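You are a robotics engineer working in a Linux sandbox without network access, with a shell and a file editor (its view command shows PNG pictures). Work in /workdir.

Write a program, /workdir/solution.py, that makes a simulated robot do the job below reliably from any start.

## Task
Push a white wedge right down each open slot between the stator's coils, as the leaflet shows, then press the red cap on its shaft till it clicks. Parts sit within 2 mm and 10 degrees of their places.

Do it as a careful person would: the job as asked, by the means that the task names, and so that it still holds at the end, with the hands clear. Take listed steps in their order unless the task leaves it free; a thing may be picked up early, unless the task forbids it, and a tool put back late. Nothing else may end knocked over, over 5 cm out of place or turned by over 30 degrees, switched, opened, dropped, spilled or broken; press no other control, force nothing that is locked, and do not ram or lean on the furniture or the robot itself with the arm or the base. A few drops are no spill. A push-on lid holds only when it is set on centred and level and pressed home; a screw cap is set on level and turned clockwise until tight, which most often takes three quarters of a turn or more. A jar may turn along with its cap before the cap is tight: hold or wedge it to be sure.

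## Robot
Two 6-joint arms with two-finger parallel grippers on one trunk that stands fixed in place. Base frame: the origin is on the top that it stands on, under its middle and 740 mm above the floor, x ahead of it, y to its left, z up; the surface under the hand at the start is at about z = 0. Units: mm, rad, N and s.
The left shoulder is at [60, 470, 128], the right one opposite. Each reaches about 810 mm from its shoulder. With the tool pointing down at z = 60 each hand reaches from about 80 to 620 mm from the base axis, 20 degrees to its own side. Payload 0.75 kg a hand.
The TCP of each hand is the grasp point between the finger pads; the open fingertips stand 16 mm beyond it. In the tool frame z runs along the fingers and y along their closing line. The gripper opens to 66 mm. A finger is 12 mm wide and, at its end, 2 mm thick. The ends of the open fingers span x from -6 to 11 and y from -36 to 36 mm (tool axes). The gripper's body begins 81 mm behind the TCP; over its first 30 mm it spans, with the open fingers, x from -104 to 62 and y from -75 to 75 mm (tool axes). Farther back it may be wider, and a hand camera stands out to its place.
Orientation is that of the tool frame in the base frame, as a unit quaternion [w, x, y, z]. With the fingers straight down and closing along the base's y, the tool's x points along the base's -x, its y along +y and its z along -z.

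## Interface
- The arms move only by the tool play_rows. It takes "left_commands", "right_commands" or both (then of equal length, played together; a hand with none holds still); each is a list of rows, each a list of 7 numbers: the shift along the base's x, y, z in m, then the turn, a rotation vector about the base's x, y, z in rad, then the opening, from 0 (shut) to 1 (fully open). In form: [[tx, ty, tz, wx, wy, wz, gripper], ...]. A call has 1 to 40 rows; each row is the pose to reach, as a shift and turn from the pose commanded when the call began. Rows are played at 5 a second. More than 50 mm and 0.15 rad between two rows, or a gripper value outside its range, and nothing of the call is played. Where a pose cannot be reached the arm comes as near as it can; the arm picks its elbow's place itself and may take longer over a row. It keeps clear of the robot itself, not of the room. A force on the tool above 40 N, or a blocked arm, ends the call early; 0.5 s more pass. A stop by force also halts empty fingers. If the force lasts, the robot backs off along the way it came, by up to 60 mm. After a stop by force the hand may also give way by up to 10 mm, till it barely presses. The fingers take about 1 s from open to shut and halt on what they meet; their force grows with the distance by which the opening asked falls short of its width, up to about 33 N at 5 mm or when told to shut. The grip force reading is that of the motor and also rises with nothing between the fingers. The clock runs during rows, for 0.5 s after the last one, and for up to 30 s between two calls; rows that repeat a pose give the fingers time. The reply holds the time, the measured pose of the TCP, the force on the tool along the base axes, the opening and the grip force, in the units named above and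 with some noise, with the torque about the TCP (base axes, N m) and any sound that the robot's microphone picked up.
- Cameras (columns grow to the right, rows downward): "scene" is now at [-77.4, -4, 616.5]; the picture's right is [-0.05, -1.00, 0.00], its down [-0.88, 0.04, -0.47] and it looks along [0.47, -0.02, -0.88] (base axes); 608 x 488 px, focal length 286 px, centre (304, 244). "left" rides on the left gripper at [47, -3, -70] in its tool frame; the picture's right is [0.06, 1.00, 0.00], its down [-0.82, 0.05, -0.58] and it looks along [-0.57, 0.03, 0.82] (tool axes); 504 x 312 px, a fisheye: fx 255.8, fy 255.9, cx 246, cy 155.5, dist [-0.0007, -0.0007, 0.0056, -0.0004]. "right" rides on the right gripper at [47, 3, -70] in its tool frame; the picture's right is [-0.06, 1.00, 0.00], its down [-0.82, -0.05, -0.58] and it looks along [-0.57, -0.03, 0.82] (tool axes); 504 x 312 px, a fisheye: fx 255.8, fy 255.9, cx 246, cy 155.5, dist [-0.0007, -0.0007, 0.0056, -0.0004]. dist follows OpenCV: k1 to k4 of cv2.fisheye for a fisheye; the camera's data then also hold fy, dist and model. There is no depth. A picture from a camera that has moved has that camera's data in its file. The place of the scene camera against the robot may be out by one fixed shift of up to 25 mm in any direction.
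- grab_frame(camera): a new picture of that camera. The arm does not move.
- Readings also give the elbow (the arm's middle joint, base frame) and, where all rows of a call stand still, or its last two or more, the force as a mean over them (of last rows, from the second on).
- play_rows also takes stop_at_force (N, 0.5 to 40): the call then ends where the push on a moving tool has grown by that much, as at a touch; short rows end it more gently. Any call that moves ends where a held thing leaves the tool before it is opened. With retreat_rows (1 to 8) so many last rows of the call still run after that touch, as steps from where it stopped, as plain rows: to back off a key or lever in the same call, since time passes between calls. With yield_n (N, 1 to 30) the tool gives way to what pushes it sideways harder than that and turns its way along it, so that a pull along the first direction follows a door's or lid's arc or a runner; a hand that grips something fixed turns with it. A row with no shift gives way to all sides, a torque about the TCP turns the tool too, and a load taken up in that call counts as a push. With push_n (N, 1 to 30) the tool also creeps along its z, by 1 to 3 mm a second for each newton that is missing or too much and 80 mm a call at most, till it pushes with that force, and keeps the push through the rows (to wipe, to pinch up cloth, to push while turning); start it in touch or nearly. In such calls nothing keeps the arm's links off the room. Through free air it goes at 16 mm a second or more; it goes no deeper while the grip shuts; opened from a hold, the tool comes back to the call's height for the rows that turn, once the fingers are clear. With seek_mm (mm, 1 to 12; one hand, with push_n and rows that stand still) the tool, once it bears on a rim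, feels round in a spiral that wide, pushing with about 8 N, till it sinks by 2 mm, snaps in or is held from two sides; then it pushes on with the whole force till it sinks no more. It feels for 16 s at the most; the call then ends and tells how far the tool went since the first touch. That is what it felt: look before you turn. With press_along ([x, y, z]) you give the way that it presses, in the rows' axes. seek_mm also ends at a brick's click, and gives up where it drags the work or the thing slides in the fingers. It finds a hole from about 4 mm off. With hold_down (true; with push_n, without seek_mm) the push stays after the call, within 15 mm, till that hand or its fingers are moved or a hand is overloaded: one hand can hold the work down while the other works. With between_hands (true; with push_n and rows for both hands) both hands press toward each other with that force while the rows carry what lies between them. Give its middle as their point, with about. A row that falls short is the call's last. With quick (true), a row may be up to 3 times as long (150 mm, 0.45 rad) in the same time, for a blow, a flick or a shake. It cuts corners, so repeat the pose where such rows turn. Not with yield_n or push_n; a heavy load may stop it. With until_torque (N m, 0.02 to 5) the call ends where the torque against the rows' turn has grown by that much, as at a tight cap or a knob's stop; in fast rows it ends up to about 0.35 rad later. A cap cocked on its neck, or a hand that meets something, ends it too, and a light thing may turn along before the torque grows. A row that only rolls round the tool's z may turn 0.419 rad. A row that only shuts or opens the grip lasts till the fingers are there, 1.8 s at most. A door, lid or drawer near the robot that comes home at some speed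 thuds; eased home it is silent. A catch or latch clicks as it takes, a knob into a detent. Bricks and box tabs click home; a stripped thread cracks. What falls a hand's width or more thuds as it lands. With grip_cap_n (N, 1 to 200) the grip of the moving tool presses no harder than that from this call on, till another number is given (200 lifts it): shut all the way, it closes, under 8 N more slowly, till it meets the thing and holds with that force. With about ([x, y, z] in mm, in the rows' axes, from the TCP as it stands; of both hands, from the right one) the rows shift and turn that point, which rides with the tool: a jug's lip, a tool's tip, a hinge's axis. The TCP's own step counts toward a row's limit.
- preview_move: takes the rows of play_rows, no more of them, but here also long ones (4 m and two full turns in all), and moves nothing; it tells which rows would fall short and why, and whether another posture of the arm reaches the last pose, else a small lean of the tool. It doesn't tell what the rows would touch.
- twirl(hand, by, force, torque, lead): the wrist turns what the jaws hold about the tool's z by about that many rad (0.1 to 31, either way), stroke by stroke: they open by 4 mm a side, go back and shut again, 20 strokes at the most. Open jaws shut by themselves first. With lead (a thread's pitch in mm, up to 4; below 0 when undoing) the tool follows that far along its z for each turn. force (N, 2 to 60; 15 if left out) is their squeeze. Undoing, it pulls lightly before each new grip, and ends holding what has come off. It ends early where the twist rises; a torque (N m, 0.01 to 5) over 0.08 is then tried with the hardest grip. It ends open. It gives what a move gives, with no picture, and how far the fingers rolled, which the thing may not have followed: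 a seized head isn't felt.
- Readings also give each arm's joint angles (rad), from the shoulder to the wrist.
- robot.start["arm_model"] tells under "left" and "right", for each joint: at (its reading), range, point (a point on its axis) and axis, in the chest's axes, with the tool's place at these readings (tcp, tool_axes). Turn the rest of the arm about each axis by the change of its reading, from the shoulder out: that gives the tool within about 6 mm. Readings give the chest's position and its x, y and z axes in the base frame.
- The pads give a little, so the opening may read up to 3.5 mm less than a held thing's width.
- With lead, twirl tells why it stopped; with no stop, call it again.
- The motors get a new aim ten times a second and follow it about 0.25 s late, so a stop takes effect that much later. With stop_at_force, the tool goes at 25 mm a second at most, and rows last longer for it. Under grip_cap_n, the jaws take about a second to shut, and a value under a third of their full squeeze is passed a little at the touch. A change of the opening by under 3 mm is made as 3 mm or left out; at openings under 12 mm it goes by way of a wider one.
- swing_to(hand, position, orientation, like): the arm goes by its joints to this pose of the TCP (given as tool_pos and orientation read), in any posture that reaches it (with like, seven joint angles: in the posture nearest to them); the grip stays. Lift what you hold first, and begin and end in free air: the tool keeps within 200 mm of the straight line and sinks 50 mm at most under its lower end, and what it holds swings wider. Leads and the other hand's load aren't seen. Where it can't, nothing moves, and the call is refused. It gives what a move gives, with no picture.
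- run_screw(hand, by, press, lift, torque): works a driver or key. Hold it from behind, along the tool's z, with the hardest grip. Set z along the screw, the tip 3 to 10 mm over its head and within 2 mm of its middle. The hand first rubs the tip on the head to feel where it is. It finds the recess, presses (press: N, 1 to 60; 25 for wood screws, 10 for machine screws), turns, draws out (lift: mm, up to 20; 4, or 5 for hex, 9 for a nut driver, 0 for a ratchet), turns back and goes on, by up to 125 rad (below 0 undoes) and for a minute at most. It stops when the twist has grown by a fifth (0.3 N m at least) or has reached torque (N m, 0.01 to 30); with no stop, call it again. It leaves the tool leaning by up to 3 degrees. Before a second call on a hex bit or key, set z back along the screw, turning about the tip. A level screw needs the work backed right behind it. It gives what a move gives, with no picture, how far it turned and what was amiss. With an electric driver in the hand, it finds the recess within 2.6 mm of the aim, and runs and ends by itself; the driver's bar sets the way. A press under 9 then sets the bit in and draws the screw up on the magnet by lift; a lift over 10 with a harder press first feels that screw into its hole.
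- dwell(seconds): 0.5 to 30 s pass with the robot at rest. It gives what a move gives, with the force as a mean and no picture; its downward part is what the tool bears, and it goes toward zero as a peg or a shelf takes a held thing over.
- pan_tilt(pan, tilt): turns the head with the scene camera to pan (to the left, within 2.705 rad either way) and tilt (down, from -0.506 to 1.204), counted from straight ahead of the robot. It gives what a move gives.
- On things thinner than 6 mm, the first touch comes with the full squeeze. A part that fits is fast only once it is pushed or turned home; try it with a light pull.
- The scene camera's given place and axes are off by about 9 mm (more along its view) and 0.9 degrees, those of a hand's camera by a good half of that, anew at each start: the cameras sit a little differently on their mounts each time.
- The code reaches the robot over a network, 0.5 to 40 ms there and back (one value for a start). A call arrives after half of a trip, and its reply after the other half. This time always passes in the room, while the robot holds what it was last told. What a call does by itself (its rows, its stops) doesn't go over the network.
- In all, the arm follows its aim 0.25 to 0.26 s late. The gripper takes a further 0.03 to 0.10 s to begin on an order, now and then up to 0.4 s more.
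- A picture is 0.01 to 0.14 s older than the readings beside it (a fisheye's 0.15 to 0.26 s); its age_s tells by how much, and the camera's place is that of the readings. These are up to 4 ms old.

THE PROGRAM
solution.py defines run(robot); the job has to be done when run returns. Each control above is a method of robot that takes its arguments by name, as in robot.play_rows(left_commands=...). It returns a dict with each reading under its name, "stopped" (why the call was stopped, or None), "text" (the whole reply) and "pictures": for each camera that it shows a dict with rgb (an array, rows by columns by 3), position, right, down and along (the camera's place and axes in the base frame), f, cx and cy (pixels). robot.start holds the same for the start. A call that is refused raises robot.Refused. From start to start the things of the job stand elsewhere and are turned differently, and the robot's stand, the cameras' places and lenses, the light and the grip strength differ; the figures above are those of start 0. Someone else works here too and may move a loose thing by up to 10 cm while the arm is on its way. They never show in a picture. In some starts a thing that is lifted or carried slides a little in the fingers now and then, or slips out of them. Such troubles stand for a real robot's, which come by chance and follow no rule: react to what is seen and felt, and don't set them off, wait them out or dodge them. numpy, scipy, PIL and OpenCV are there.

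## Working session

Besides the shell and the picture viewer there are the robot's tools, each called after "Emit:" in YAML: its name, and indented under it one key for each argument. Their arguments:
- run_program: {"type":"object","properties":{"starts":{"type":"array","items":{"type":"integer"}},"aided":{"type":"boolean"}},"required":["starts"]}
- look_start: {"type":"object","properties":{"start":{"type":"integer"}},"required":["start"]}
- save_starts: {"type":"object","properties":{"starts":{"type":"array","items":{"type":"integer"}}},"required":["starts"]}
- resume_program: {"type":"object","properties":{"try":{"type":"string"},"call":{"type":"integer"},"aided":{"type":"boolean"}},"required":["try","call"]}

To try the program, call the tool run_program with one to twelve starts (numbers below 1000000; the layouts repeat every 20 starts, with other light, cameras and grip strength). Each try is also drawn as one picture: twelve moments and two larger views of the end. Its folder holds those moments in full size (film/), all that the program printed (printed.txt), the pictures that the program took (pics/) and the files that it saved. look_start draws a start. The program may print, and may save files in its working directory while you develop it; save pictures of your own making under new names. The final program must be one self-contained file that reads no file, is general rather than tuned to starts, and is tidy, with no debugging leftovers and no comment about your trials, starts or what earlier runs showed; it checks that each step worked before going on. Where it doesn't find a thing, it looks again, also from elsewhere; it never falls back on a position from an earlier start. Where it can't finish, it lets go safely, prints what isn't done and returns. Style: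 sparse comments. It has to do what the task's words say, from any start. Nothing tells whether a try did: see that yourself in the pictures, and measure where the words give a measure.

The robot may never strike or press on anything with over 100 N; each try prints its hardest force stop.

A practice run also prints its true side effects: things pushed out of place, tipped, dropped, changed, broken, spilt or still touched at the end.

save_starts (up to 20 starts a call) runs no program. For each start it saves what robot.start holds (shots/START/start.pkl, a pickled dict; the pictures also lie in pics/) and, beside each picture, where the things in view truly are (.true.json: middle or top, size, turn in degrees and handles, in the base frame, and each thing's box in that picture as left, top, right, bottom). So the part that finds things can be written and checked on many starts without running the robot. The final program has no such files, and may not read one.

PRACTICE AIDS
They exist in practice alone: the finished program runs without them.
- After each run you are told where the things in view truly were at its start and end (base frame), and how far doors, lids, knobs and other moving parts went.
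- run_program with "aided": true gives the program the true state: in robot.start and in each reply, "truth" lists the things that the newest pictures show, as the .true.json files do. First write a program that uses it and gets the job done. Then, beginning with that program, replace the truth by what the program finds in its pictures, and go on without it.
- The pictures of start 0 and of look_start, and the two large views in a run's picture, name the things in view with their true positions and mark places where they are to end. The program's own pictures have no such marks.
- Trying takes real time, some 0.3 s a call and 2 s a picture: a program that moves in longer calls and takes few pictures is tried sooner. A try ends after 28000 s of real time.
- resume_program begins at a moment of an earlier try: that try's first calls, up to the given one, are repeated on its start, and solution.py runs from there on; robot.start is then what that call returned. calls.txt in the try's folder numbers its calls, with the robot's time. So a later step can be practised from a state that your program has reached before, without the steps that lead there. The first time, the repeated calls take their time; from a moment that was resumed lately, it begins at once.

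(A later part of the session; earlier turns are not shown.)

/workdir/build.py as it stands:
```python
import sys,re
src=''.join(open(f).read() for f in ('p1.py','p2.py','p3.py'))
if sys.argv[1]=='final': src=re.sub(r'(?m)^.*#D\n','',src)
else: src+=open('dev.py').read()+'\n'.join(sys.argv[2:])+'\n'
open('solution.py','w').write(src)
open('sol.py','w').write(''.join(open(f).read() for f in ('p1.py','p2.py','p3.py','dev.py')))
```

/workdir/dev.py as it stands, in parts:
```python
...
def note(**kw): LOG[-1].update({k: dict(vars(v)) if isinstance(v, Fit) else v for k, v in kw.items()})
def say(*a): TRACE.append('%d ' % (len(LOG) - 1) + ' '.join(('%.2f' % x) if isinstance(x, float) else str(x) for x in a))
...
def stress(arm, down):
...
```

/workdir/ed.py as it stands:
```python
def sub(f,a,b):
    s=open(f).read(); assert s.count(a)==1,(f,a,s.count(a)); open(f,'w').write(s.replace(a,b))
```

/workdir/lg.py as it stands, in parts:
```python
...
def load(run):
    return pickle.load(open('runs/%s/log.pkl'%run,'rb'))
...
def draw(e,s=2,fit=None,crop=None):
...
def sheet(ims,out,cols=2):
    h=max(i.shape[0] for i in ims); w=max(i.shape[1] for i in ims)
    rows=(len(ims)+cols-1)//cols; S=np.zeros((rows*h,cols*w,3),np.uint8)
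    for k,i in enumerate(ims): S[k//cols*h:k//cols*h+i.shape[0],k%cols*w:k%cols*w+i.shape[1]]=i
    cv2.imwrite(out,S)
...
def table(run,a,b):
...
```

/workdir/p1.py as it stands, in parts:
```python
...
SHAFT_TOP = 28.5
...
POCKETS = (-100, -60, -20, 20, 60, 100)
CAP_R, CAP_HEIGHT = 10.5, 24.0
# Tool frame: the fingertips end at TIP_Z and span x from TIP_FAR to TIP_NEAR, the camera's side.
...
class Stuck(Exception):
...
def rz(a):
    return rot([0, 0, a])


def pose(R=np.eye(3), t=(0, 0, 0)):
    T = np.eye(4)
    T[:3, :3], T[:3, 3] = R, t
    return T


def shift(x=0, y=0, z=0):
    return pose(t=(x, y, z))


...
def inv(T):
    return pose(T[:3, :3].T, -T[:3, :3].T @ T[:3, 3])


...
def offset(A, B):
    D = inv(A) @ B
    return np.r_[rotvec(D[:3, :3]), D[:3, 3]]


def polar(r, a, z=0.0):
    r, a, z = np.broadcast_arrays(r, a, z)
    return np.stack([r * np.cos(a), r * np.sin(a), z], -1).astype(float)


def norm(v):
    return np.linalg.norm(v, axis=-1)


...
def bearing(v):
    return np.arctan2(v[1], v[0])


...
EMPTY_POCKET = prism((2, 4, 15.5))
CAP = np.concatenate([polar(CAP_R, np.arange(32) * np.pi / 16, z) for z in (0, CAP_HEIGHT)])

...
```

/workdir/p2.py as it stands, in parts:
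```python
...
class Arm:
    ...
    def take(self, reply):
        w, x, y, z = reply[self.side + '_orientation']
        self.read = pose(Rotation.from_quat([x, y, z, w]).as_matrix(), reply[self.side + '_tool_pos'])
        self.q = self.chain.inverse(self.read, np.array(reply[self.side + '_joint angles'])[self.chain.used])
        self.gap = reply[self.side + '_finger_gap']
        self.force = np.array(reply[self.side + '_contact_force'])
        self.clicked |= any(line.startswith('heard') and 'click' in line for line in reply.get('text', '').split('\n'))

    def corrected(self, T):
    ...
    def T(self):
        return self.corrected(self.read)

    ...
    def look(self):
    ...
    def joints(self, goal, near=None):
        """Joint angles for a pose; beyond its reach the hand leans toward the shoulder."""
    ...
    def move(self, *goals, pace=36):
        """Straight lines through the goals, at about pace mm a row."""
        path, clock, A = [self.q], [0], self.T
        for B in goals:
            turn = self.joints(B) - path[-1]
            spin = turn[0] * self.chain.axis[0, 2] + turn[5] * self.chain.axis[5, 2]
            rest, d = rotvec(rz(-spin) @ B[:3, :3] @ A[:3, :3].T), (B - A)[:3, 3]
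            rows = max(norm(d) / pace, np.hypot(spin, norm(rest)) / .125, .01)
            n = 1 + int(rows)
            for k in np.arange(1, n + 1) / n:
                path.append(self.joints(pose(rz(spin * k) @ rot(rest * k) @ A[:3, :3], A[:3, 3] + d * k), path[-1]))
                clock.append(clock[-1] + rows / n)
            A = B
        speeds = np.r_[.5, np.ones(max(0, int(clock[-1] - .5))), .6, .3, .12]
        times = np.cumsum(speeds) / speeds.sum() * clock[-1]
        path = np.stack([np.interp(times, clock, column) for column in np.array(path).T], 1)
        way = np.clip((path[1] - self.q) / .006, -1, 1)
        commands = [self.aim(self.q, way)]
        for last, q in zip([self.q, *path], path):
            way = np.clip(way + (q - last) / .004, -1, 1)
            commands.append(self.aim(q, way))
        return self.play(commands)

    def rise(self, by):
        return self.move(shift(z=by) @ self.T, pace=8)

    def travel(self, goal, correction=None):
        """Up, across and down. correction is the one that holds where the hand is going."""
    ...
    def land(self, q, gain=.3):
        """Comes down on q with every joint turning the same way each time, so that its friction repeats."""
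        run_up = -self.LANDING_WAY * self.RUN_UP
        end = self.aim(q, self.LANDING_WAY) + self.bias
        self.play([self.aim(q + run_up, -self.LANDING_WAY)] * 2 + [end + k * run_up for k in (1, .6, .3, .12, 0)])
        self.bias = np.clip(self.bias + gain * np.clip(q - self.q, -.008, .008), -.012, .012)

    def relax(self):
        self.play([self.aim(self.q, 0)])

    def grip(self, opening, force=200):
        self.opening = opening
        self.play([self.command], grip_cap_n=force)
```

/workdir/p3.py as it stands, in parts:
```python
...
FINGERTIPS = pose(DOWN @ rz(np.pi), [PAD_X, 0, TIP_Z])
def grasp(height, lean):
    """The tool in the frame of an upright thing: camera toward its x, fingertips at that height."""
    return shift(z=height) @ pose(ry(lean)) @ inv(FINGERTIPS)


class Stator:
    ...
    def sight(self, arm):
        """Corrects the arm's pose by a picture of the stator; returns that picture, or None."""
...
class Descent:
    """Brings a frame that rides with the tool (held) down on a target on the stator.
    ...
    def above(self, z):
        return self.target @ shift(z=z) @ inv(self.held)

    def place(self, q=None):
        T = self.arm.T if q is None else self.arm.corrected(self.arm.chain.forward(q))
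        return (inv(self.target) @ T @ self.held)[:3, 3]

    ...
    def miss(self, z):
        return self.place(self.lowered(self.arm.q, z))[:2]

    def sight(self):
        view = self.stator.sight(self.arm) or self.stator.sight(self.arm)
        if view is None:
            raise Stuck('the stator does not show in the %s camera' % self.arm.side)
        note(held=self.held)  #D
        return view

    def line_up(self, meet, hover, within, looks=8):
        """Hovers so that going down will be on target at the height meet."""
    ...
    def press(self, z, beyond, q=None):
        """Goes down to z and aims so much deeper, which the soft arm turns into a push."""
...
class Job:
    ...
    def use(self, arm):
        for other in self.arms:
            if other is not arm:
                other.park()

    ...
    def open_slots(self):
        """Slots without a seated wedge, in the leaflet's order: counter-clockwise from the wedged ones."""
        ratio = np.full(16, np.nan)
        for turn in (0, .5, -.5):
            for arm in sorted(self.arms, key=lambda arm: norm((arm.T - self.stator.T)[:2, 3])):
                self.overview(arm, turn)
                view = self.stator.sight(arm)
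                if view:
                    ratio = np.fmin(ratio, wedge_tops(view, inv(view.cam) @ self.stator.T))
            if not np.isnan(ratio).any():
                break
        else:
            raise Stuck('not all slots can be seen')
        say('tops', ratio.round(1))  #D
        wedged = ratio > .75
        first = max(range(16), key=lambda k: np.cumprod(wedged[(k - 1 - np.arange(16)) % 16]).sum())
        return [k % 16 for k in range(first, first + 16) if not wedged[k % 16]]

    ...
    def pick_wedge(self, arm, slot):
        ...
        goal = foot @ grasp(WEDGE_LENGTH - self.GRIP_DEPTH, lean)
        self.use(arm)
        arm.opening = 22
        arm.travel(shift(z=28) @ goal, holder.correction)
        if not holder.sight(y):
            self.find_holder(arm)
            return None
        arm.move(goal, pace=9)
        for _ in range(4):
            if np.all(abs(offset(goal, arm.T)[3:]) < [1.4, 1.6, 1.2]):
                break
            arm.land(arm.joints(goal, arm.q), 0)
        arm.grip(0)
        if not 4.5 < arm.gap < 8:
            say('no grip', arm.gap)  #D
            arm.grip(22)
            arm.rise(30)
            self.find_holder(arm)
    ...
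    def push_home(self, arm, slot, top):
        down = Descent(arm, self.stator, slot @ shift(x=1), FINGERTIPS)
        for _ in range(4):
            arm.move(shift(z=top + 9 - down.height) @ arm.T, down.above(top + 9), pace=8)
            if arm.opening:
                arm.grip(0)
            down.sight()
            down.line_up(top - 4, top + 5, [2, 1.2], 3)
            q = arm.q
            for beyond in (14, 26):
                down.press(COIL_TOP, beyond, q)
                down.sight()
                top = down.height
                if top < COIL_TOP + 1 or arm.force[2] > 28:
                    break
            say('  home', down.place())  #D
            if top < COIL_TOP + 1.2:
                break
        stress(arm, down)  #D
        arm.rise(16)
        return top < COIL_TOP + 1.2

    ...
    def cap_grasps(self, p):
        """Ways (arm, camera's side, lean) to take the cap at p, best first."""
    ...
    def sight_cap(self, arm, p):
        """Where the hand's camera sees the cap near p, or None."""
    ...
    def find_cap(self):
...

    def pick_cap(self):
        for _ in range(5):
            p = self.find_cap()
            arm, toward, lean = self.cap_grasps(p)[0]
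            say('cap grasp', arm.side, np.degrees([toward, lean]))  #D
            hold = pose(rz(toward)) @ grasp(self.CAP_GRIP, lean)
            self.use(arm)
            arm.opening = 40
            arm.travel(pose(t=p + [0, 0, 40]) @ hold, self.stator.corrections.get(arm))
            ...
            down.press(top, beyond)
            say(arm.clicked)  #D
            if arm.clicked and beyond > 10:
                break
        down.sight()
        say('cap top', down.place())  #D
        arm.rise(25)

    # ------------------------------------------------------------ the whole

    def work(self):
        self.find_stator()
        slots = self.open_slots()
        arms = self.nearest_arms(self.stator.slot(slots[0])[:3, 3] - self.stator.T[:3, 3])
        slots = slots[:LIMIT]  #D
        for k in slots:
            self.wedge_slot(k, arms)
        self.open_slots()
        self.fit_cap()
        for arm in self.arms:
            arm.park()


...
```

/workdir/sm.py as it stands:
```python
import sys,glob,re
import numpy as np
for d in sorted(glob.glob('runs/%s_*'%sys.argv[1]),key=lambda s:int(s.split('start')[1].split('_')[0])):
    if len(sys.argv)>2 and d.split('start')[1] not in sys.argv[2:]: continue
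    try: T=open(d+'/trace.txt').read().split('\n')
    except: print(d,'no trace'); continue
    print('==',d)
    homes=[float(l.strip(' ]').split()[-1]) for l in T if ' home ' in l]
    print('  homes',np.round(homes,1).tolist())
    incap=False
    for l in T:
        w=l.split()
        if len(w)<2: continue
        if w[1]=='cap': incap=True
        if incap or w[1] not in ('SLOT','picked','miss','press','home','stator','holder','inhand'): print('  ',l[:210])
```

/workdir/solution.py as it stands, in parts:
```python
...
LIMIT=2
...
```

```bash
cd /workdir && python3 - <<'EOF'
from ed import sub
sub('p1.py',"CAP = np.concatenate([polar(CAP_R, np.arange(32) * np.pi / 16, z) for z in (0, CAP_HEIGHT)])",
 "CAP = np.concatenate([polar(r, np.arange(32) * np.pi / 16, z) for r, z in ((CAP_R, 0), (CAP_R, 22), (9.4, CAP_HEIGHT))])")
sub('p1.py',"CAP_R, CAP_HEIGHT = 10.5, 24.0","CAP_R, CAP_HEIGHT, CAP_BORE_DEPTH = 10.5, 24.0, 19.8")
sub('p2.py',"line.startswith('heard') and 'click' in line for line in reply.get('text', '').split('\\n'))","line.startswith('heard') and ('snap' in line or 'click' in line)\n                            for line in reply.get('text', '').split('\\n'))")
sub('p2.py',".6, .3, .12]",".6, .3, .12, 0]")
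sub('p3.py',"        stress(arm, down)  #D\n","")
sub('p3.py',"""        for _ in range(4):
            arm.move(shift(z=top + 9""","""        for attempt in range(5):
            arm.move(shift(z=top + 9""")
sub('p3.py',"for beyond in (14, 26):","for beyond in (6, 12, 19, 26)[:3 + attempt]:")
s=open('p3.py').read()
a=s.index("    def pick_cap(self):"); b=s.index("    # ------------------------------------------------------------ the whole")
s=s[:a]+'''    def reach_cap(self, arm, p, hold):
        """Brings the open fingers down around the cap; returns where it stands, or None if it is gone."""
        self.use(arm)
        arm.opening = 40
        arm.travel(pose(t=p + [0, 0, 40]) @ hold, self.stator.corrections.get(arm))
        for step in range(4):
            seen = self.sight_cap(arm, p)
            if seen is None or norm(seen - p) > (8 if step else 25):
                return None
            p, goal = seen, pose(t=seen) @ hold
            if np.all(abs(offset(goal, arm.T)[3:]) < [1.3, 2.5, 2]):
                break
            if step:
                arm.land(arm.joints(goal, arm.q), 0)
            else:
                arm.move(shift(z=24) @ goal, goal, pace=9)
        return p

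    def cap_in_hand(self, arm, view, held):
        fit = fit_cap(view, inv(arm.mount) @ held, (14, 8, 4, 2, 2), (.01, .03, .001, 2, 1, 1.5), arm.gap + .2)
        note(fit2=fit)  #D
        say('cap held', held[:3, 3], offset(held, arm.mount @ fit.T) * [57, 57, 57, 1, 1, 1], fit.count, fit.share, arm.gap)  #D
        return arm.mount @ fit.T if fit.share > .35 else held

    def pick_cap(self):
        for _ in range(6):
            p = self.find_cap()
            arm, toward, lean = self.cap_grasps(p)[0]
            say('cap grasp', arm.side, np.degrees([toward, lean]))  #D
            p = self.reach_cap(arm, p, pose(rz(toward)) @ grasp(self.CAP_GRIP, lean))
            if p is None:
                continue
            arm.grip(0, force=4)
            held = inv(arm.T) @ pose(rz(toward), p)
            held[1, 3] = 0
            if arm.gap > 12:
                arm.rise(25)
            if arm.gap > 12:
                return arm, self.cap_in_hand(arm, arm.look(), held)
            say('cap gap', arm.gap)  #D
            arm.grip(40)
        raise Stuck('the cap cannot be picked up')

    def shaft(self, arm):
        centre = self.stator.T[:3, 3]
        return pose(rz(bearing(arm.chain.shoulder - centre)), centre + [0, 0, SHAFT_TOP])

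    def start_cap(self, arm, held):
        """Slides the held cap down the shaft and lets go; False if it fell on the way."""
        down = Descent(arm, self.stator, self.shaft(arm), held)
        arm.travel(down.above(18), self.stator.corrections.get(arm))
        for _ in range(5):
            if arm.gap < 12:
                return False
            down.held = self.cap_in_hand(arm, down.sight(), down.held)
            down.line_up(-1, 5, .7)
            say('  miss', down.miss(-1))  #D
            down.press(-7, 2)
            if arm.gap > 12 and down.height < -4:
                break
            down.sight()  #D
            say('  MISS', down.place())  #D
            arm.rise(14 - down.height)
        else:
            raise Stuck('the cap does not go onto the shaft')
        arm.grip(0, force=15)
        down.press(1 - CAP_BORE_DEPTH, 5)
        down.sight()
        arm.relax()
        arm.grip(36)
        return True

    def click_cap(self, arm):
        down = Descent(arm, self.stator, self.shaft(arm), FINGERTIPS)
        home = CAP_HEIGHT - CAP_BORE_DEPTH
        for _ in range(3):
            arm.move(shift(z=CAP_HEIGHT + 8 - down.height) @ arm.T, down.above(CAP_HEIGHT + 8), pace=10)
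            arm.grip(0)
            down.sight()
            down.line_up(home, CAP_HEIGHT + 4, 2, 3)
            q = arm.q
            for beyond in (10, 18, 26, 33, 40):
                down.press(home, beyond, q)
                if arm.clicked or not arm.command_known:
                    break
            down.sight()
            say('cap top', down.place(), arm.clicked)  #D
            if arm.clicked and down.height < home + 2:
                break
        seated = arm.clicked and down.height < home + 2
        arm.rise(25)
        return seated

    def fit_cap(self):
        for _ in range(3):
            arm, held = self.pick_cap()
            arm.clicked = False
            if self.start_cap(arm, held):
                return self.click_cap(arm)
        return False

'''+s[b:]
s=s.replace("wedged = ratio > .75","wedged = ratio > .55")
s=s.replace("        self.open_slots()\n        self.fit_cap()","        if LIMIT: self.open_slots()\n        self.fit_cap()")
open('p3.py','w').write(s)
EOF
python3 build.py dev LIMIT=0 && python3 -c "import solution"
```

```text
(no output)
```

Emit:
run_program:
  starts: [1,2,9,12,13,17,18,19]
  aided: true

```text
start 1: the program ran to its end; ended at 184 s after 121 calls; force stops 0; side effects: none; picture: runs/019_start1/film.png
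truly, at the start (base frame, mm): hard slot wedge middle [178.0, 214.0, 22.0], turned -114.0 degrees; hard slot wedge middle [214.0, 198.0, 22.0], turned -114.0 degrees; hard slot wedge middle [251.0, 182.0, 22.0], turned -114.0 degrees; hard slot wedge middle [288.0, 166.0, 22.0], turned -114.0 degrees; hard slot wedge middle [324.0, 150.0, 22.0], turned -114.0 degrees; hard slot wedge middle [361.0, 134.0, 22.0], turned -114.0 degrees; hard slot wedge middle [82.0, -231.0, 22.0], turned -85.0 degrees; hard slot wedge middle [122.0, -227.0, 22.0], turned -85.0 degrees; hard slot wedge middle [161.0, -223.0, 22.0], turned -85.0 degrees; hard slot wedge middle [201.0, -219.0, 22.0], turned -85.0 degrees; hard slot wedge middle [241.0, -215.0, 22.0], turned -85.0 degrees; shaft cap middle [109.0, 7.0, 12.0], turned -78.0 degrees; half-wedged stator middle [260.0, 0.0, 74.0], turned -90.0 degrees; wedge holder middle [269.0, 174.0, 8.0], turned -114.0 degrees; wedge holder middle [181.0, -221.0, 8.0], turned -85.0 degrees; wedging leaflet middle [567.0, 52.0, 133.0], turned -98.0 degrees
truly, at the end (base frame, mm): hard slot wedge middle [161.0, -223.0, 22.0], turned -85.0 degrees; hard slot wedge middle [201.0, -219.0, 22.0], turned -85.0 degrees; hard slot wedge middle [241.0, -215.0, 22.0], turned -85.0 degrees; shaft cap middle [109.0, 7.0, 12.0], turned -78.0 degrees; half-wedged stator middle [260.0, 0.0, 74.0], turned -90.0 degrees; wedge holder middle [181.0, -221.0, 8.0], turned -85.0 degrees; wedge holder middle [269.0, 174.0, 8.0], turned -114.0 degrees
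Not done: the cap cannot be picked up

start 2: the program ran to its end; ended at 105 s after 63 calls; force stops 0; side effects: none; picture: runs/019_start2/film.png
truly, at the start (base frame, mm): hard slot wedge middle [100.0, 214.0, 22.0], turned -101.0 degrees; hard slot wedge middle [140.0, 207.0, 22.0], turned -101.0 degrees; hard slot wedge middle [179.0, 199.0, 22.0], turned -101.0 degrees; hard slot wedge middle [218.0, 191.0, 22.0], turned -101.0 degrees; hard slot wedge middle [257.0, 183.0, 22.0], turned -101.0 degrees; hard slot wedge middle [297.0, 176.0, 22.0], turned -101.0 degrees; hard slot wedge middle [191.0, -202.0, 22.0], turned -73.0 degrees; hard slot wedge middle [229.0, -190.0, 22.0], turned -73.0 degrees; hard slot wedge middle [267.0, -178.0, 22.0], turned -73.0 degrees; hard slot wedge middle [305.0, -166.0, 22.0], turned -73.0 degrees; hard slot wedge middle [343.0, -155.0, 22.0], turned -73.0 degrees; shaft cap middle [231.0, -74.0, 12.0], turned 23.0 degrees; half-wedged stator middle [310.0, 50.0, 74.0], turned -90.0 degrees; wedge holder middle [286.0, -172.0, 8.0], turned -73.0 degrees; wedge holder middle [198.0, 195.0, 8.0], turned -101.0 degrees; wedging leaflet middle [573.0, -2.0, 133.0], turned -78.0 degrees
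truly, at the end (base frame, mm): hard slot wedge middle [140.0, 207.0, 22.0], turned -101.0 degrees; hard slot wedge middle [179.0, 199.0, 22.0], turned -101.0 degrees; hard slot wedge middle [218.0, 191.0, 22.0], turned -101.0 degrees; hard slot wedge middle [257.0, 183.0, 22.0], turned -101.0 degrees; hard slot wedge middle [297.0, 176.0, 22.0], turned -101.0 degrees; hard slot wedge middle [305.0, -166.0, 22.0], turned -73.0 degrees; hard slot wedge middle [343.0, -155.0, 22.0], turned -73.0 degrees; shaft cap middle [310.0, 50.0, 130.0], turned 27.0 degrees; wedge holder middle [286.0, -172.0, 8.0], turned -73.0 degrees; wedge holder middle [198.0, 195.0, 8.0], turned -101.0 degrees; half-wedged stator middle [310.0, 50.0, 74.0], turned -90.0 degrees

start 9: the program ran to its end; ended at 66 s after 39 calls; force stops 0; side effects: none; picture: runs/019_start9/film.png
truly, at the start (base frame, mm): hard slot wedge middle [258.0, -233.0, 22.0], turned 101.0 degrees; hard slot wedge middle [219.0, -241.0, 22.0], turned 101.0 degrees; hard slot wedge middle [179.0, -249.0, 22.0], turned 101.0 degrees; hard slot wedge middle [140.0, -257.0, 22.0], turned 101.0 degrees; hard slot wedge middle [101.0, -265.0, 22.0], turned 101.0 degrees; hard slot wedge middle [62.0, -273.0, 22.0], turned 101.0 degrees; hard slot wedge middle [278.0, 171.0, 22.0], turned 93.0 degrees; hard slot wedge middle [238.0, 169.0, 22.0], turned 93.0 degrees; hard slot wedge middle [198.0, 167.0, 22.0], turned 93.0 degrees; hard slot wedge middle [158.0, 165.0, 22.0], turned 93.0 degrees; hard slot wedge middle [118.0, 164.0, 22.0], turned 93.0 degrees; shaft cap middle [161.0, 43.0, 12.0], turned 87.0 degrees; half-wedged stator middle [140.0, -50.0, 74.0], turned 90.0 degrees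; wedge holder middle [178.0, 166.0, 8.0], turned 93.0 degrees; wedge holder middle [160.0, -253.0, 8.0], turned 101.0 degrees
truly, at the end (base frame, mm): hard slot wedge middle [258.0, -233.0, 22.0], turned 101.0 degrees; hard slot wedge middle [179.0, -249.0, 22.0], turned 101.0 degrees; hard slot wedge middle [140.0, -257.0, 22.0], turned 101.0 degrees; hard slot wedge middle [101.0, -265.0, 22.0], turned 101.0 degrees; hard slot wedge middle [62.0, -273.0, 22.0], turned 101.0 degrees; shaft cap middle [140.0, -50.0, 130.0], turned 100.0 degrees; wedge holder middle [160.0, -253.0, 8.0], turned 101.0 degrees; wedge holder middle [178.0, 166.0, 8.0], turned 93.0 degrees; half-wedged stator middle [140.0, -50.0, 74.0], turned 90.0 degrees

start 12: the program ran to its end; ended at 68 s after 42 calls; force stops 0; side effects: none; picture: runs/019_start12/film.png
truly, at the start (base frame, mm): hard slot wedge middle [147.0, 212.0, 22.0], turned -79.0 degrees; hard slot wedge middle [186.0, 220.0, 22.0], turned -79.0 degrees; hard slot wedge middle [226.0, 228.0, 22.0], turned -79.0 degrees; hard slot wedge middle [265.0, 236.0, 22.0], turned -79.0 degrees; hard slot wedge middle [304.0, 244.0, 22.0], turned -79.0 degrees; hard slot wedge middle [343.0, 252.0, 22.0], turned -79.0 degrees; hard slot wedge middle [216.0, -193.0, 22.0], turned -80.0 degrees; hard slot wedge middle [256.0, -186.0, 22.0], turned -80.0 degrees; hard slot wedge middle [295.0, -179.0, 22.0], turned -80.0 degrees; hard slot wedge middle [335.0, -173.0, 22.0], turned -80.0 degrees; hard slot wedge middle [374.0, -166.0, 22.0], turned -80.0 degrees; shaft cap middle [140.0, -75.0, 12.0], turned 0.0 degrees; half-wedged stator middle [260.0, 0.0, 74.0], turned -90.0 degrees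; wedge holder middle [315.0, -176.0, 8.0], turned -80.0 degrees; wedge holder middle [245.0, 232.0, 8.0], turned -79.0 degrees; wedging leaflet middle [519.0, 121.0, 133.0], turned -91.0 degrees
truly, at the end (base frame, mm): hard slot wedge middle [216.0, -193.0, 22.0], turned -80.0 degrees; hard slot wedge middle [256.0, -186.0, 22.0], turned -80.0 degrees; hard slot wedge middle [295.0, -179.0, 22.0], turned -80.0 degrees; hard slot wedge middle [335.0, -173.0, 22.0], turned -80.0 degrees; hard slot wedge middle [374.0, -166.0, 22.0], turned -80.0 degrees; shaft cap middle [260.0, 0.0, 130.0], turned 23.0 degrees; wedge holder middle [245.0, 232.0, 8.0], turned -79.0 degrees; wedge holder middle [315.0, -176.0, 8.0], turned -80.0 degrees; wedging leaflet middle [519.0, 121.0, 133.0], turned -91.0 degrees; half-wedged stator middle [260.0, 0.0, 74.0], turned -90.0 degrees

start 13: the program ran to its end; ended at 61 s after 39 calls; force stops 0; side effects: none; picture: runs/019_start13/film.png
truly, at the start (base frame, mm): hard slot wedge middle [83.0, 218.0, 22.0], turned -87.0 degrees; hard slot wedge middle [123.0, 220.0, 22.0], turned -87.0 degrees; hard slot wedge middle [163.0, 222.0, 22.0], turned -87.0 degrees; hard slot wedge middle [203.0, 224.0, 22.0], turned -87.0 degrees; hard slot wedge middle [243.0, 226.0, 22.0], turned -87.0 degrees; hard slot wedge middle [283.0, 228.0, 22.0], turned -87.0 degrees; hard slot wedge middle [231.0, -273.0, 22.0], turned -69.0 degrees; hard slot wedge middle [269.0, -258.0, 22.0], turned -69.0 degrees; hard slot wedge middle [306.0, -244.0, 22.0], turned -69.0 degrees; hard slot wedge middle [343.0, -230.0, 22.0], turned -69.0 degrees; hard slot wedge middle [381.0, -216.0, 22.0], turned -69.0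 degrees; shaft cap middle [89.0, -81.0, 12.0], turned -116.0 degrees; half-wedged stator middle [260.0, 0.0, 74.0], turned -90.0 degrees; wedge holder middle [325.0, -237.0, 8.0], turned -69.0 degrees; wedging leaflet middle [545.0, 115.0, 133.0], turned -101.0 degrees; wedge holder middle [183.0, 223.0, 8.0], turned -87.0 degrees
truly, at the end (base frame, mm): hard slot wedge middle [123.0, 220.0, 22.0], turned -87.0 degrees; hard slot wedge middle [163.0, 222.0, 22.0], turned -87.0 degrees; hard slot wedge middle [203.0, 224.0, 22.0], turned -87.0 degrees; hard slot wedge middle [243.0, 226.0, 22.0], turned -87.0 degrees; hard slot wedge middle [283.0, 228.0, 22.0], turned -87.0 degrees; hard slot wedge middle [231.0, -273.0, 22.0], turned -69.0 degrees; hard slot wedge middle [269.0, -258.0, 22.0], turned -69.0 degrees; hard slot wedge middle [306.0, -244.0, 22.0], turned -69.0 degrees; hard slot wedge middle [343.0, -230.0, 22.0], turned -69.0 degrees; hard slot wedge middle [381.0, -216.0, 22.0], turned -69.0 degrees; shaft cap middle [260.0, 0.0, 130.0], turned -156.0 degrees; wedge holder middle [325.0, -237.0, 8.0], turned -69.0 degrees; wedge holder middle [183.0, 223.0, 8.0], turned -87.0 degrees; wedging leaflet middle [545.0, 115.0, 133.0], turned -101.0 degrees; half-wedged stator middle [260.0, 0.0, 74.0], turned -90.0 degrees

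start 17: the program ran to its end; ended at 70 s after 43 calls; force stops 0; side effects: none; picture: runs/019_start17/film.png
truly, at the start (base frame, mm): hard slot wedge middle [156.0, 245.0, 22.0], turned -98.0 degrees; hard slot wedge middle [196.0, 240.0, 22.0], turned -98.0 degrees; hard slot wedge middle [236.0, 234.0, 22.0], turned -98.0 degrees; hard slot wedge middle [275.0, 229.0, 22.0], turned -98.0 degrees; hard slot wedge middle [315.0, 224.0, 22.0], turned -98.0 degrees; hard slot wedge middle [354.0, 219.0, 22.0], turned -98.0 degrees; hard slot wedge middle [200.0, -194.0, 22.0], turned -97.0 degrees; hard slot wedge middle [239.0, -199.0, 22.0], turned -97.0 degrees; hard slot wedge middle [279.0, -204.0, 22.0], turned -97.0 degrees; hard slot wedge middle [319.0, -209.0, 22.0], turned -97.0 degrees; hard slot wedge middle [358.0, -213.0, 22.0], turned -97.0 degrees; shaft cap middle [86.0, -107.0, 12.0], turned -87.0 degrees; half-wedged stator middle [260.0, 0.0, 74.0], turned -90.0 degrees; wedge holder middle [255.0, 232.0, 8.0], turned -98.0 degrees; wedge holder middle [299.0, -206.0, 8.0], turned -97.0 degrees; wedging leaflet middle [609.0, -12.0, 133.0], turned -89.0 degrees
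truly, at the end (base frame, mm): hard slot wedge middle [236.0, 234.0, 22.0], turned -98.0 degrees; hard slot wedge middle [275.0, 229.0, 22.0], turned -98.0 degrees; hard slot wedge middle [315.0, 224.0, 22.0], turned -98.0 degrees; hard slot wedge middle [354.0, 219.0, 22.0], turned -98.0 degrees; hard slot wedge middle [200.0, -194.0, 22.0], turned -97.0 degrees; hard slot wedge middle [239.0, -199.0, 22.0], turned -97.0 degrees; hard slot wedge middle [279.0, -204.0, 22.0], turned -97.0 degrees; hard slot wedge middle [319.0, -209.0, 22.0], turned -97.0 degrees; hard slot wedge middle [358.0, -213.0, 22.0], turned -97.0 degrees; shaft cap middle [260.0, 0.0, 130.0], turned -115.0 degrees; wedge holder middle [299.0, -206.0, 8.0], turned -97.0 degrees; wedge holder middle [255.0, 232.0, 8.0], turned -98.0 degrees; half-wedged stator middle [260.0, 0.0, 74.0], turned -90.0 degrees

start 18: the program ran to its end; ended at 115 s after 84 calls; force stops 1, the hardest at 40 N; side effects: none; picture: runs/019_start18/film.png
truly, at the start (base frame, mm): hard slot wedge middle [107.0, 239.0, 22.0], turned -94.0 degrees; hard slot wedge middle [147.0, 236.0, 22.0], turned -94.0 degrees; hard slot wedge middle [187.0, 233.0, 22.0], turned -94.0 degrees; hard slot wedge middle [227.0, 230.0, 22.0], turned -94.0 degrees; hard slot wedge middle [267.0, 227.0, 22.0], turned -94.0 degrees; hard slot wedge middle [307.0, 225.0, 22.0], turned -94.0 degrees; hard slot wedge middle [137.0, -271.0, 22.0], turned -73.0 degrees; hard slot wedge middle [175.0, -259.0, 22.0], turned -73.0 degrees; hard slot wedge middle [214.0, -247.0, 22.0], turned -73.0 degrees; hard slot wedge middle [252.0, -235.0, 22.0], turned -73.0 degrees; hard slot wedge middle [290.0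, -224.0, 22.0], turned -73.0 degrees; shaft cap middle [158.0, -130.0, 12.0], turned -100.0 degrees; half-wedged stator middle [260.0, 0.0, 74.0], turned -90.0 degrees; wedge holder middle [233.0, -241.0, 8.0], turned -73.0 degrees; wedge holder middle [207.0, 232.0, 8.0], turned -94.0 degrees; wedging leaflet middle [544.0, 5.0, 133.0], turned -103.0 degrees
truly, at the end (base frame, mm): hard slot wedge middle [187.0, 233.0, 22.0], turned -94.0 degrees; hard slot wedge middle [227.0, 230.0, 22.0], turned -94.0 degrees; hard slot wedge middle [267.0, 227.0, 22.0], turned -94.0 degrees; hard slot wedge middle [307.0, 225.0, 22.0], turned -94.0 degrees; hard slot wedge middle [137.0, -271.0, 22.0], turned -73.0 degrees; hard slot wedge middle [175.0, -259.0, 22.0], turned -73.0 degrees; hard slot wedge middle [252.0, -235.0, 22.0], turned -73.0 degrees; hard slot wedge middle [290.0, -224.0, 22.0], turned -73.0 degrees; shaft cap middle [260.0, 1.0, 130.0], turned -153.0 degrees; wedge holder middle [233.0, -241.0, 8.0], turned -73.0 degrees; wedge holder middle [207.0, 232.0, 8.0], turned -94.0 degrees; half-wedged stator middle [260.0, 1.0, 74.0], turned -90.0 degrees

start 19: the program ran to its end; ended at 116 s after 69 calls; force stops 0; side effects: none; picture: runs/019_start19/film.png
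truly, at the start (base frame, mm): hard slot wedge middle [136.0, 255.0, 22.0], turned -117.0 degrees; hard slot wedge middle [172.0, 237.0, 22.0], turned -117.0 degrees; hard slot wedge middle [207.0, 219.0, 22.0], turned -117.0 degrees; hard slot wedge middle [243.0, 201.0, 22.0], turned -117.0 degrees; hard slot wedge middle [279.0, 183.0, 22.0], turned -117.0 degrees; hard slot wedge middle [314.0, 165.0, 22.0], turned -117.0 degrees; hard slot wedge middle [178.0, -209.0, 22.0], turned -99.0 degrees; hard slot wedge middle [217.0, -215.0, 22.0], turned -99.0 degrees; hard slot wedge middle [257.0, -221.0, 22.0], turned -99.0 degrees; hard slot wedge middle [296.0, -227.0, 22.0], turned -99.0 degrees; hard slot wedge middle [336.0, -233.0, 22.0], turned -99.0 degrees; shaft cap middle [291.0, -103.0, 12.0], turned -101.0 degrees; half-wedged stator middle [360.0, 0.0, 74.0], turned -90.0 degrees; wedge holder middle [277.0, -224.0, 8.0], turned -99.0 degrees; wedge holder middle [225.0, 210.0, 8.0], turned -117.0 degrees
truly, at the end (base frame, mm): hard slot wedge middle [243.0, 201.0, 22.0], turned -117.0 degrees; hard slot wedge middle [279.0, 183.0, 22.0], turned -117.0 degrees; hard slot wedge middle [314.0, 165.0, 22.0], turned -117.0 degrees; hard slot wedge middle [336.0, -233.0, 22.0], turned -99.0 degrees; shaft cap middle [291.0, -103.0, 12.0], turned -101.0 degrees; wedge holder middle [277.0, -224.0, 8.0], turned -99.0 degrees; half-wedged stator middle [360.0, 0.0, 74.0], turned -90.0 degrees; wedge holder middle [225.0, 210.0, 8.0], turned -117.0 degrees; wedging leaflet middle [668.0, 44.0, 133.0], turned -92.0 degrees
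Not done: the cap cannot be picked up
```

```bash
cd /workdir; python3 sm.py 019 | grep -v "homes\|tops\|cap \[" | cut -c1-150
```

```text
== runs/019_start1
   20 cap grasp left [113.22  30.  ]
   30 cap gap 0.00
   38 cap grasp left [113.2  30. ]
   48 cap gap 0.00
   56 cap grasp left [113.25  30.  ]
   66 cap gap 0.00
   74 cap grasp left [113.12  30.  ]
   84 cap gap 0.00
   92 cap grasp left [113.23  30.  ]
   102 cap gap 0.00
   110 cap grasp left [113.22  30.  ]
   120 cap gap 0.00
== runs/019_start2
   20 cap grasp right [-114.86   20.  ]
   27 cap held [ 6.57  0.   23.72] [-0.19 -3.63 -0.   -0.37 -0.01 -0.26] 44 0.75 19.00
   29 cap held [ 6.31  0.01 24.09] [-0.33 -1.   -0.    0.15 -0.02 -0.04] 44 0.77 19.00
   31   miss [-0.31 -0.61]
   32   press -7 2 [-0.82 -0.42 -7.36] [-0. -1.  3.]
   34   press -18.80 5 [ -0.93  -0.49 -19.34] [ -8. -17.   0.]
   59   press 4.20 10 [ 3.59 -0.17  6.63] [ -5. -11.   8.]
   60 !! ['press', 'click_cap'] ['heard: snap']
   60   press 4.20 18 [ 3.45 -0.02  5.84] [-1. -2. 17.]
   61 cap top [3.11 0.09 4.6 ] True
== runs/019_start9
   15 cap grasp left [73.97 30.  ]
   22 cap held [ 8.03  0.   22.23] [-0.26 -1.15 -0.    0.37 -0.11  1.09] 34 0.69 18.80
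   24 cap held [ 7.8   0.11 21.1 ] [ 0.13 -1.6   0.    0.18  0.02 -0.03] 35 0.73 18.80
   26   miss [0.2 0.2]
   27   press -7 2 [ 0.18  0.4  -7.36] [-2.  7.  2.]
   29   press -18.80 5 [  0.01   0.66 -18.04] [-1.  9.  6.]
   36 !! ['press', 'click_cap'] ['heard: snap']
   36   press 4.20 10 [-2.25 -0.31  4.42] [-3. 22.  5.]
   37 cap top [-2.25 -0.46  3.91] True
== runs/019_start12
   15 cap grasp right [-132.81   20.  ]
   22 cap held [ 6.54  0.   24.14] [-0.43 -1.87 -0.    0.25  0.07  0.18] 39 0.80 19.10
   24 cap held [ 6.71 -0.07 23.89] [-0.09  0.52  0.    0.02 -0.1  -0.1 ] 39 0.76 19.10
   26   miss [-0.5  -0.63]
   27   press -7 2 [-0.24 -0.52 -7.6 ] [-1. -2.  4.]
   29   press -18.80 5 [ -0.51  -0.89 -18.14] [ -6. -12.   4.]
   38   press 4.20 10 [-1.35 -0.95  6.88] [ -7. -15.   7.]
   39 !! ['press', 'click_cap'] ['heard: snap']
   39   press 4.20 18 [-0.99 -0.91  5.89] [ -5. -11.  15.]
   40 cap top [-1.01 -0.15  3.93] True
== runs/019_start13
   15 cap grasp right [-94.   0.]
   22 cap held [ 2.54  0.   23.84] [-0.01  0.54  0.    0.03 -0.16  0.33] 23 0.46 17.90
   24 cap held [ 2.57  0.16 23.51] [-0.16  0.81 -0.    0.53  0.15  0.89] 31 0.61 17.90
   26   miss [-0.01 -0.1 ]
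   27   press -7 2 [ 0.32 -0.34 -6.76] [ -9. -20.  -3.]
   29   press -18.80 5 [ 0.16 -0.31 -7.45] [ -5. -12.  14.]
   36 !! ['press', 'click_cap'] ['heard: snap']
   36   press 4.20 10 [-2.73 -1.38  4.24] [ -6. -15.   6.]
   37 cap top [-3.16 -0.87  4.26] True
== runs/019_start17
   15 cap grasp right [-95.97   0.  ]
   22 cap held [ 3.49  0.   23.84] [-0.33  3.7  -0.    0.47  0.03  1.99] 37 0.74 18.40
   24 cap held [ 3.97 -0.03 21.85] [ 0.36 -0.45  0.    0.47  0.14  1.04] 27 0.54 18.40
   29   miss [ 0.22 -0.15]
   30   press -7 2 [ 0.06 -0.35 -4.67] [2. 4. 9.]
   32   press -18.80 5 [ 0.41 -0.13 -6.14] [ -6. -15.  14.]
   39   press 4.20 10 [-2.45  0.53  5.79] [ -6. -16.   7.]
   40 !! ['press', 'click_cap'] ['heard: snap']
   40   press 4.20 18 [-2.    0.61  5.4 ] [-1. -2. 18.]
   41 cap top [-2.2   0.77  4.27] True
== runs/019_start18
   20 cap grasp right [-75.68   0.  ]
   27 cap held [ 2.16  0.   24.05] [ 0.67  0.35 -0.   -0.13  0.06  1.19] 35 0.71 17.50
   29 cap held [ 2.04 -0.06 22.86] [ 0.24  1.77 -0.    0.48 -0.05  1.53] 36 0.75 17.50
   34   miss [ 0.19 -0.4 ]
   35   press -7 2 [-0.32 -0.52 -3.95] [-2. -6.  8.]
   36   MISS [-0.33 -0.02 -4.26]
   38 cap held [ 2.52  0.02 21.33] [-0.    0.16  0.    1.55 -0.13  3.02] 32 0.67 19.80
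   42   miss [0.66 0.33]
   43   press -7 2 [ 0.08 -0.26 -3.96] [ -7. -16.   1.]
   44   MISS [ 0.3  -0.15 -4.12]
   46 cap held [ 4.19  0.21 18.38] [-0.29 -1.85 -0.    0.6   0.24  3.09] 27 0.57 19.80
   48   miss [0.28 0.16]
   49   press -7 2 [ 0.47 -0.22 -3.53] [ -4. -10.   4.]
   50   MISS [ 0.47  0.07 -4.13]
   52 cap held [ 4.92  0.03 15.31] [ 0.14 -1.43 -0.    0.26  0.17  2.11] 26 0.57 19.80
   56   miss [-0.09 -0.14]
   57   press -7 2 [-0.08  0.16 -4.26] [ -6. -14.   3.]
   59   press -18.80 5 [-0.56  0.2  -5.52] [-2. -4. 18.]
   68   press 4.20 10 [ 1.22  1.95 19.82] [ -8. -19.  17.]
   69   press 4.20 18 [ 1.75  1.67 18.64] [ -8. -20.  24.]
   70   press 4.20 26 [ 1.94  1.69 17.36] [-1. -4. 37.]
   71 !! ['press', 'click_cap'] ['stopped in row 3 (right hand): the force on the tool passed its limit at 40 N (the readings are from after the stop)
   71   press 4.20 33 [ 1.85  1.16 14.89] [4. 9. 4.]
   72 cap top [ 2.    1.71 14.38] False
   79   press 4.20 10 [-0.71  0.78  5.03] [-3. -8. 11.]
   80   press 4.20 18 [-1.16  0.8   4.93] [-3. -6. 17.]
   81 !! ['press', 'click_cap'] ['heard: snap']
   81   press 4.20 26 [-1.4   1.06  4.25] [ 2.  0. 27.]
   82 cap top [-1.23  1.19  3.89] True
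== runs/019_start19
   20 cap grasp right [-123.08   30.  ]
   29 cap grasp right [-123.06   30.  ]
   38 cap grasp right [-123.03   30.  ]
   47 cap grasp right [-123.05   30.  ]
   56 cap grasp right [-123.09   30.  ]
   65 cap grasp right [-123.06   30.  ]
```

```bash
cd /workdir && awk '$1>=20 && $1<=30' runs/019_start1/trace.txt; awk '$1>=20 && $1<=29' runs/019_start19/trace.txt; python3 - <<'EOF'
from lg import *
ims=[]
for run,idx in (('019_start1',(22,24,26,28)),('019_start19',(22,24))):
    st,L=load(run)
    for i in idx: ims.append(draw(L[i],2,crop=(130,0,380,200)))
sheet(ims,'pics/v.png',3)
table('019_start1',21,31); table('019_start19',21,26)
st,L=load('019_start2')
for i in range(38,60):
    e=L[i]
    if 'q' in e: print(i,e['who'][1],e['T'][:3,3],((e['qc']-e['q'])*1000).round(1))
    else: print(i,e['fit']['count'],round(e['fit']['share'],2),(e['S']@inv(e['mount']@e['fit']['T']))[:3,3])
print(L[58]['S'] if 'S' in L[58] else '')
EOF
```

```text
20 cap [125.31  17.67  -0.64] 33 0.87
20 cap grasp left [113.22  30.  ]
22 cap [118.04  15.24  -1.96] 58 0.84
24 cap [119.49  15.05  -2.68] 74 0.77
26 cap [119.26  15.66  -2.55] 81 0.84
28 cap [119.44  15.03  -3.6 ] 79 0.85
30 cap gap 0.00
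20 cap [ 300.8  -100.37   -0.49] 34 0.85
20 cap grasp right [-123.08   30.  ]
22 cap [289.16 -94.22   1.11] 57 0.83
29 cap [ 300.83 -100.     -0.48] 33 0.82
29 cap grasp right [-123.06   30.  ]
21 play_rows ['move', 'travel', 'reach_cap'] 42.0 left [120.3  15.   65.8] [ 0. -2.  5.] 40.0 0.1
22 grab_frame ['sight_cap', 'reach_cap', 'pick_cap']
23 play_rows ['move', 'reach_cap', 'pick_cap'] 44.2 left [114.1  12.7  28.8] [ 1. -3.  6.] 40.0 0.0
24 grab_frame ['sight_cap', 'reach_cap', 'pick_cap']
25 play_rows ['land', 'reach_cap', 'pick_cap'] 45.0 left [112.3  12.6  28.9] [ 2. -3.  0.] 40.0 0.1
26 grab_frame ['sight_cap', 'reach_cap', 'pick_cap']
27 play_rows ['land', 'reach_cap', 'pick_cap'] 47.0 left [111.    6.2  38.3] [-0.  2.  9.] 40.0 0.0
28 grab_frame ['sight_cap', 'reach_cap', 'pick_cap']
29 play_rows ['land', 'reach_cap', 'pick_cap'] 48.2 left [109.6   4.4  45.7] [-0.  3.  4.] 40.0 0.0
30 play_rows ['grip', 'pick_cap', 'fit_cap'] 51.1 left [109.5   4.3  45.2] [0. 4. 4.] 0.0 0.0
21 play_rows ['move', 'travel', 'reach_cap'] 40.4 right [290.6 -99.8  67.5] [1. 2. 6.] 40.0 0.0
22 grab_frame ['sight_cap', 'reach_cap', 'pick_cap']
23 play_rows ['move', 'reach_cap', 'pick_cap'] 43.0 right [279.4 -93.6  28.4] [0. 1. 6.] 40.0 0.0
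24 grab_frame ['sight_cap', 'reach_cap', 'pick_cap']
25 play_rows ['move', 'travel', 'park'] 47.3 right [ 321.  -366.2  260.3] [ 0.  0. -9.] 40.0 0.1
38 move [317.92  53.38 187.72] [  2.4 -11.3  -7.7  -3.    1.2   4.2]
39 grip [317.92  53.28 187.62] [  2.5 -10.3  -9.8  -3.    2.3   4.1]
40 140 0.78 [316.33  53.26 185.64]
41 land [317.23  53.06 181.04] [-0.8 -9.4  4.9 -6.4 -9.5 -3.2]
42 land [317.13  53.66 182.64] [ -1.2 -11.   11.3  -7.  -11.8  -2.3]
43 land [317.73  54.16 180.34] [ -3.  -13.8   7.1  -0.4  -6.6  -3.2]
44 139 0.79 [317.23  54.04 181.95]
45 land [316.93  53.74 181.65] [-3.1 -7.4 -2.4 -3.  -0.6 -1.8]
46 land [316.53  53.24 179.45] [ -4.  -14.8   4.2  -1.8  -9.2  -2.5]
47 land [317.33  52.94 182.25] [ -2.  -11.4   4.4  -4.4  -8.3  -3.5]
48 land [317.03  52.84 182.85] [-2.9 -5.5 -4.9 -2.7 -1.9 -3.2]
49 land [316.83  52.94 183.75] [-1.2 -3.5 -4.7 -8.8 -2.  -5. ]
50 land [317.23  53.04 182.75] [-0.9 -8.2  2.4 -8.3 -6.9 -2.4]
51 138 0.79 [317.56  53.38 181.66]
52 land [316.86  53.18 180.96] [ -2.7 -11.6   3.4  -5.1  -8.5  -5.4]
53 land [317.66  52.88 183.46] [ -1.4 -10.4   8.1  -4.9 -10.8  -1.5]
54 land [317.26  52.58 182.36] [ -2.4   0.4 -14.9  -2.5   4.9  -2.8]
55 land [317.26  52.88 182.46] [ -2.2   2.2 -15.8  -3.4   7.5  -2.5]
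56 land [316.56  53.08 182.56] [-3.4 -2.1 -5.1 -3.4 -1.1 -1.2]
57 land [317.06  52.58 181.86] [-2.  -4.2 -2.7 -4.9 -4.6 -6.2]
58 144 0.8 [316.92  52.55 182.21]
59 press [317.52  54.25 160.81] [ -0.5  21.6 -13.    0.4   7.5  -1.6]
[[  1.     0.05   0.   318.96]
 [ -0.05   1.    -0.    56.69]
 [ -0.     0.     1.   109.3 ]
 [  0.     0.     0.     1.  ]]
```

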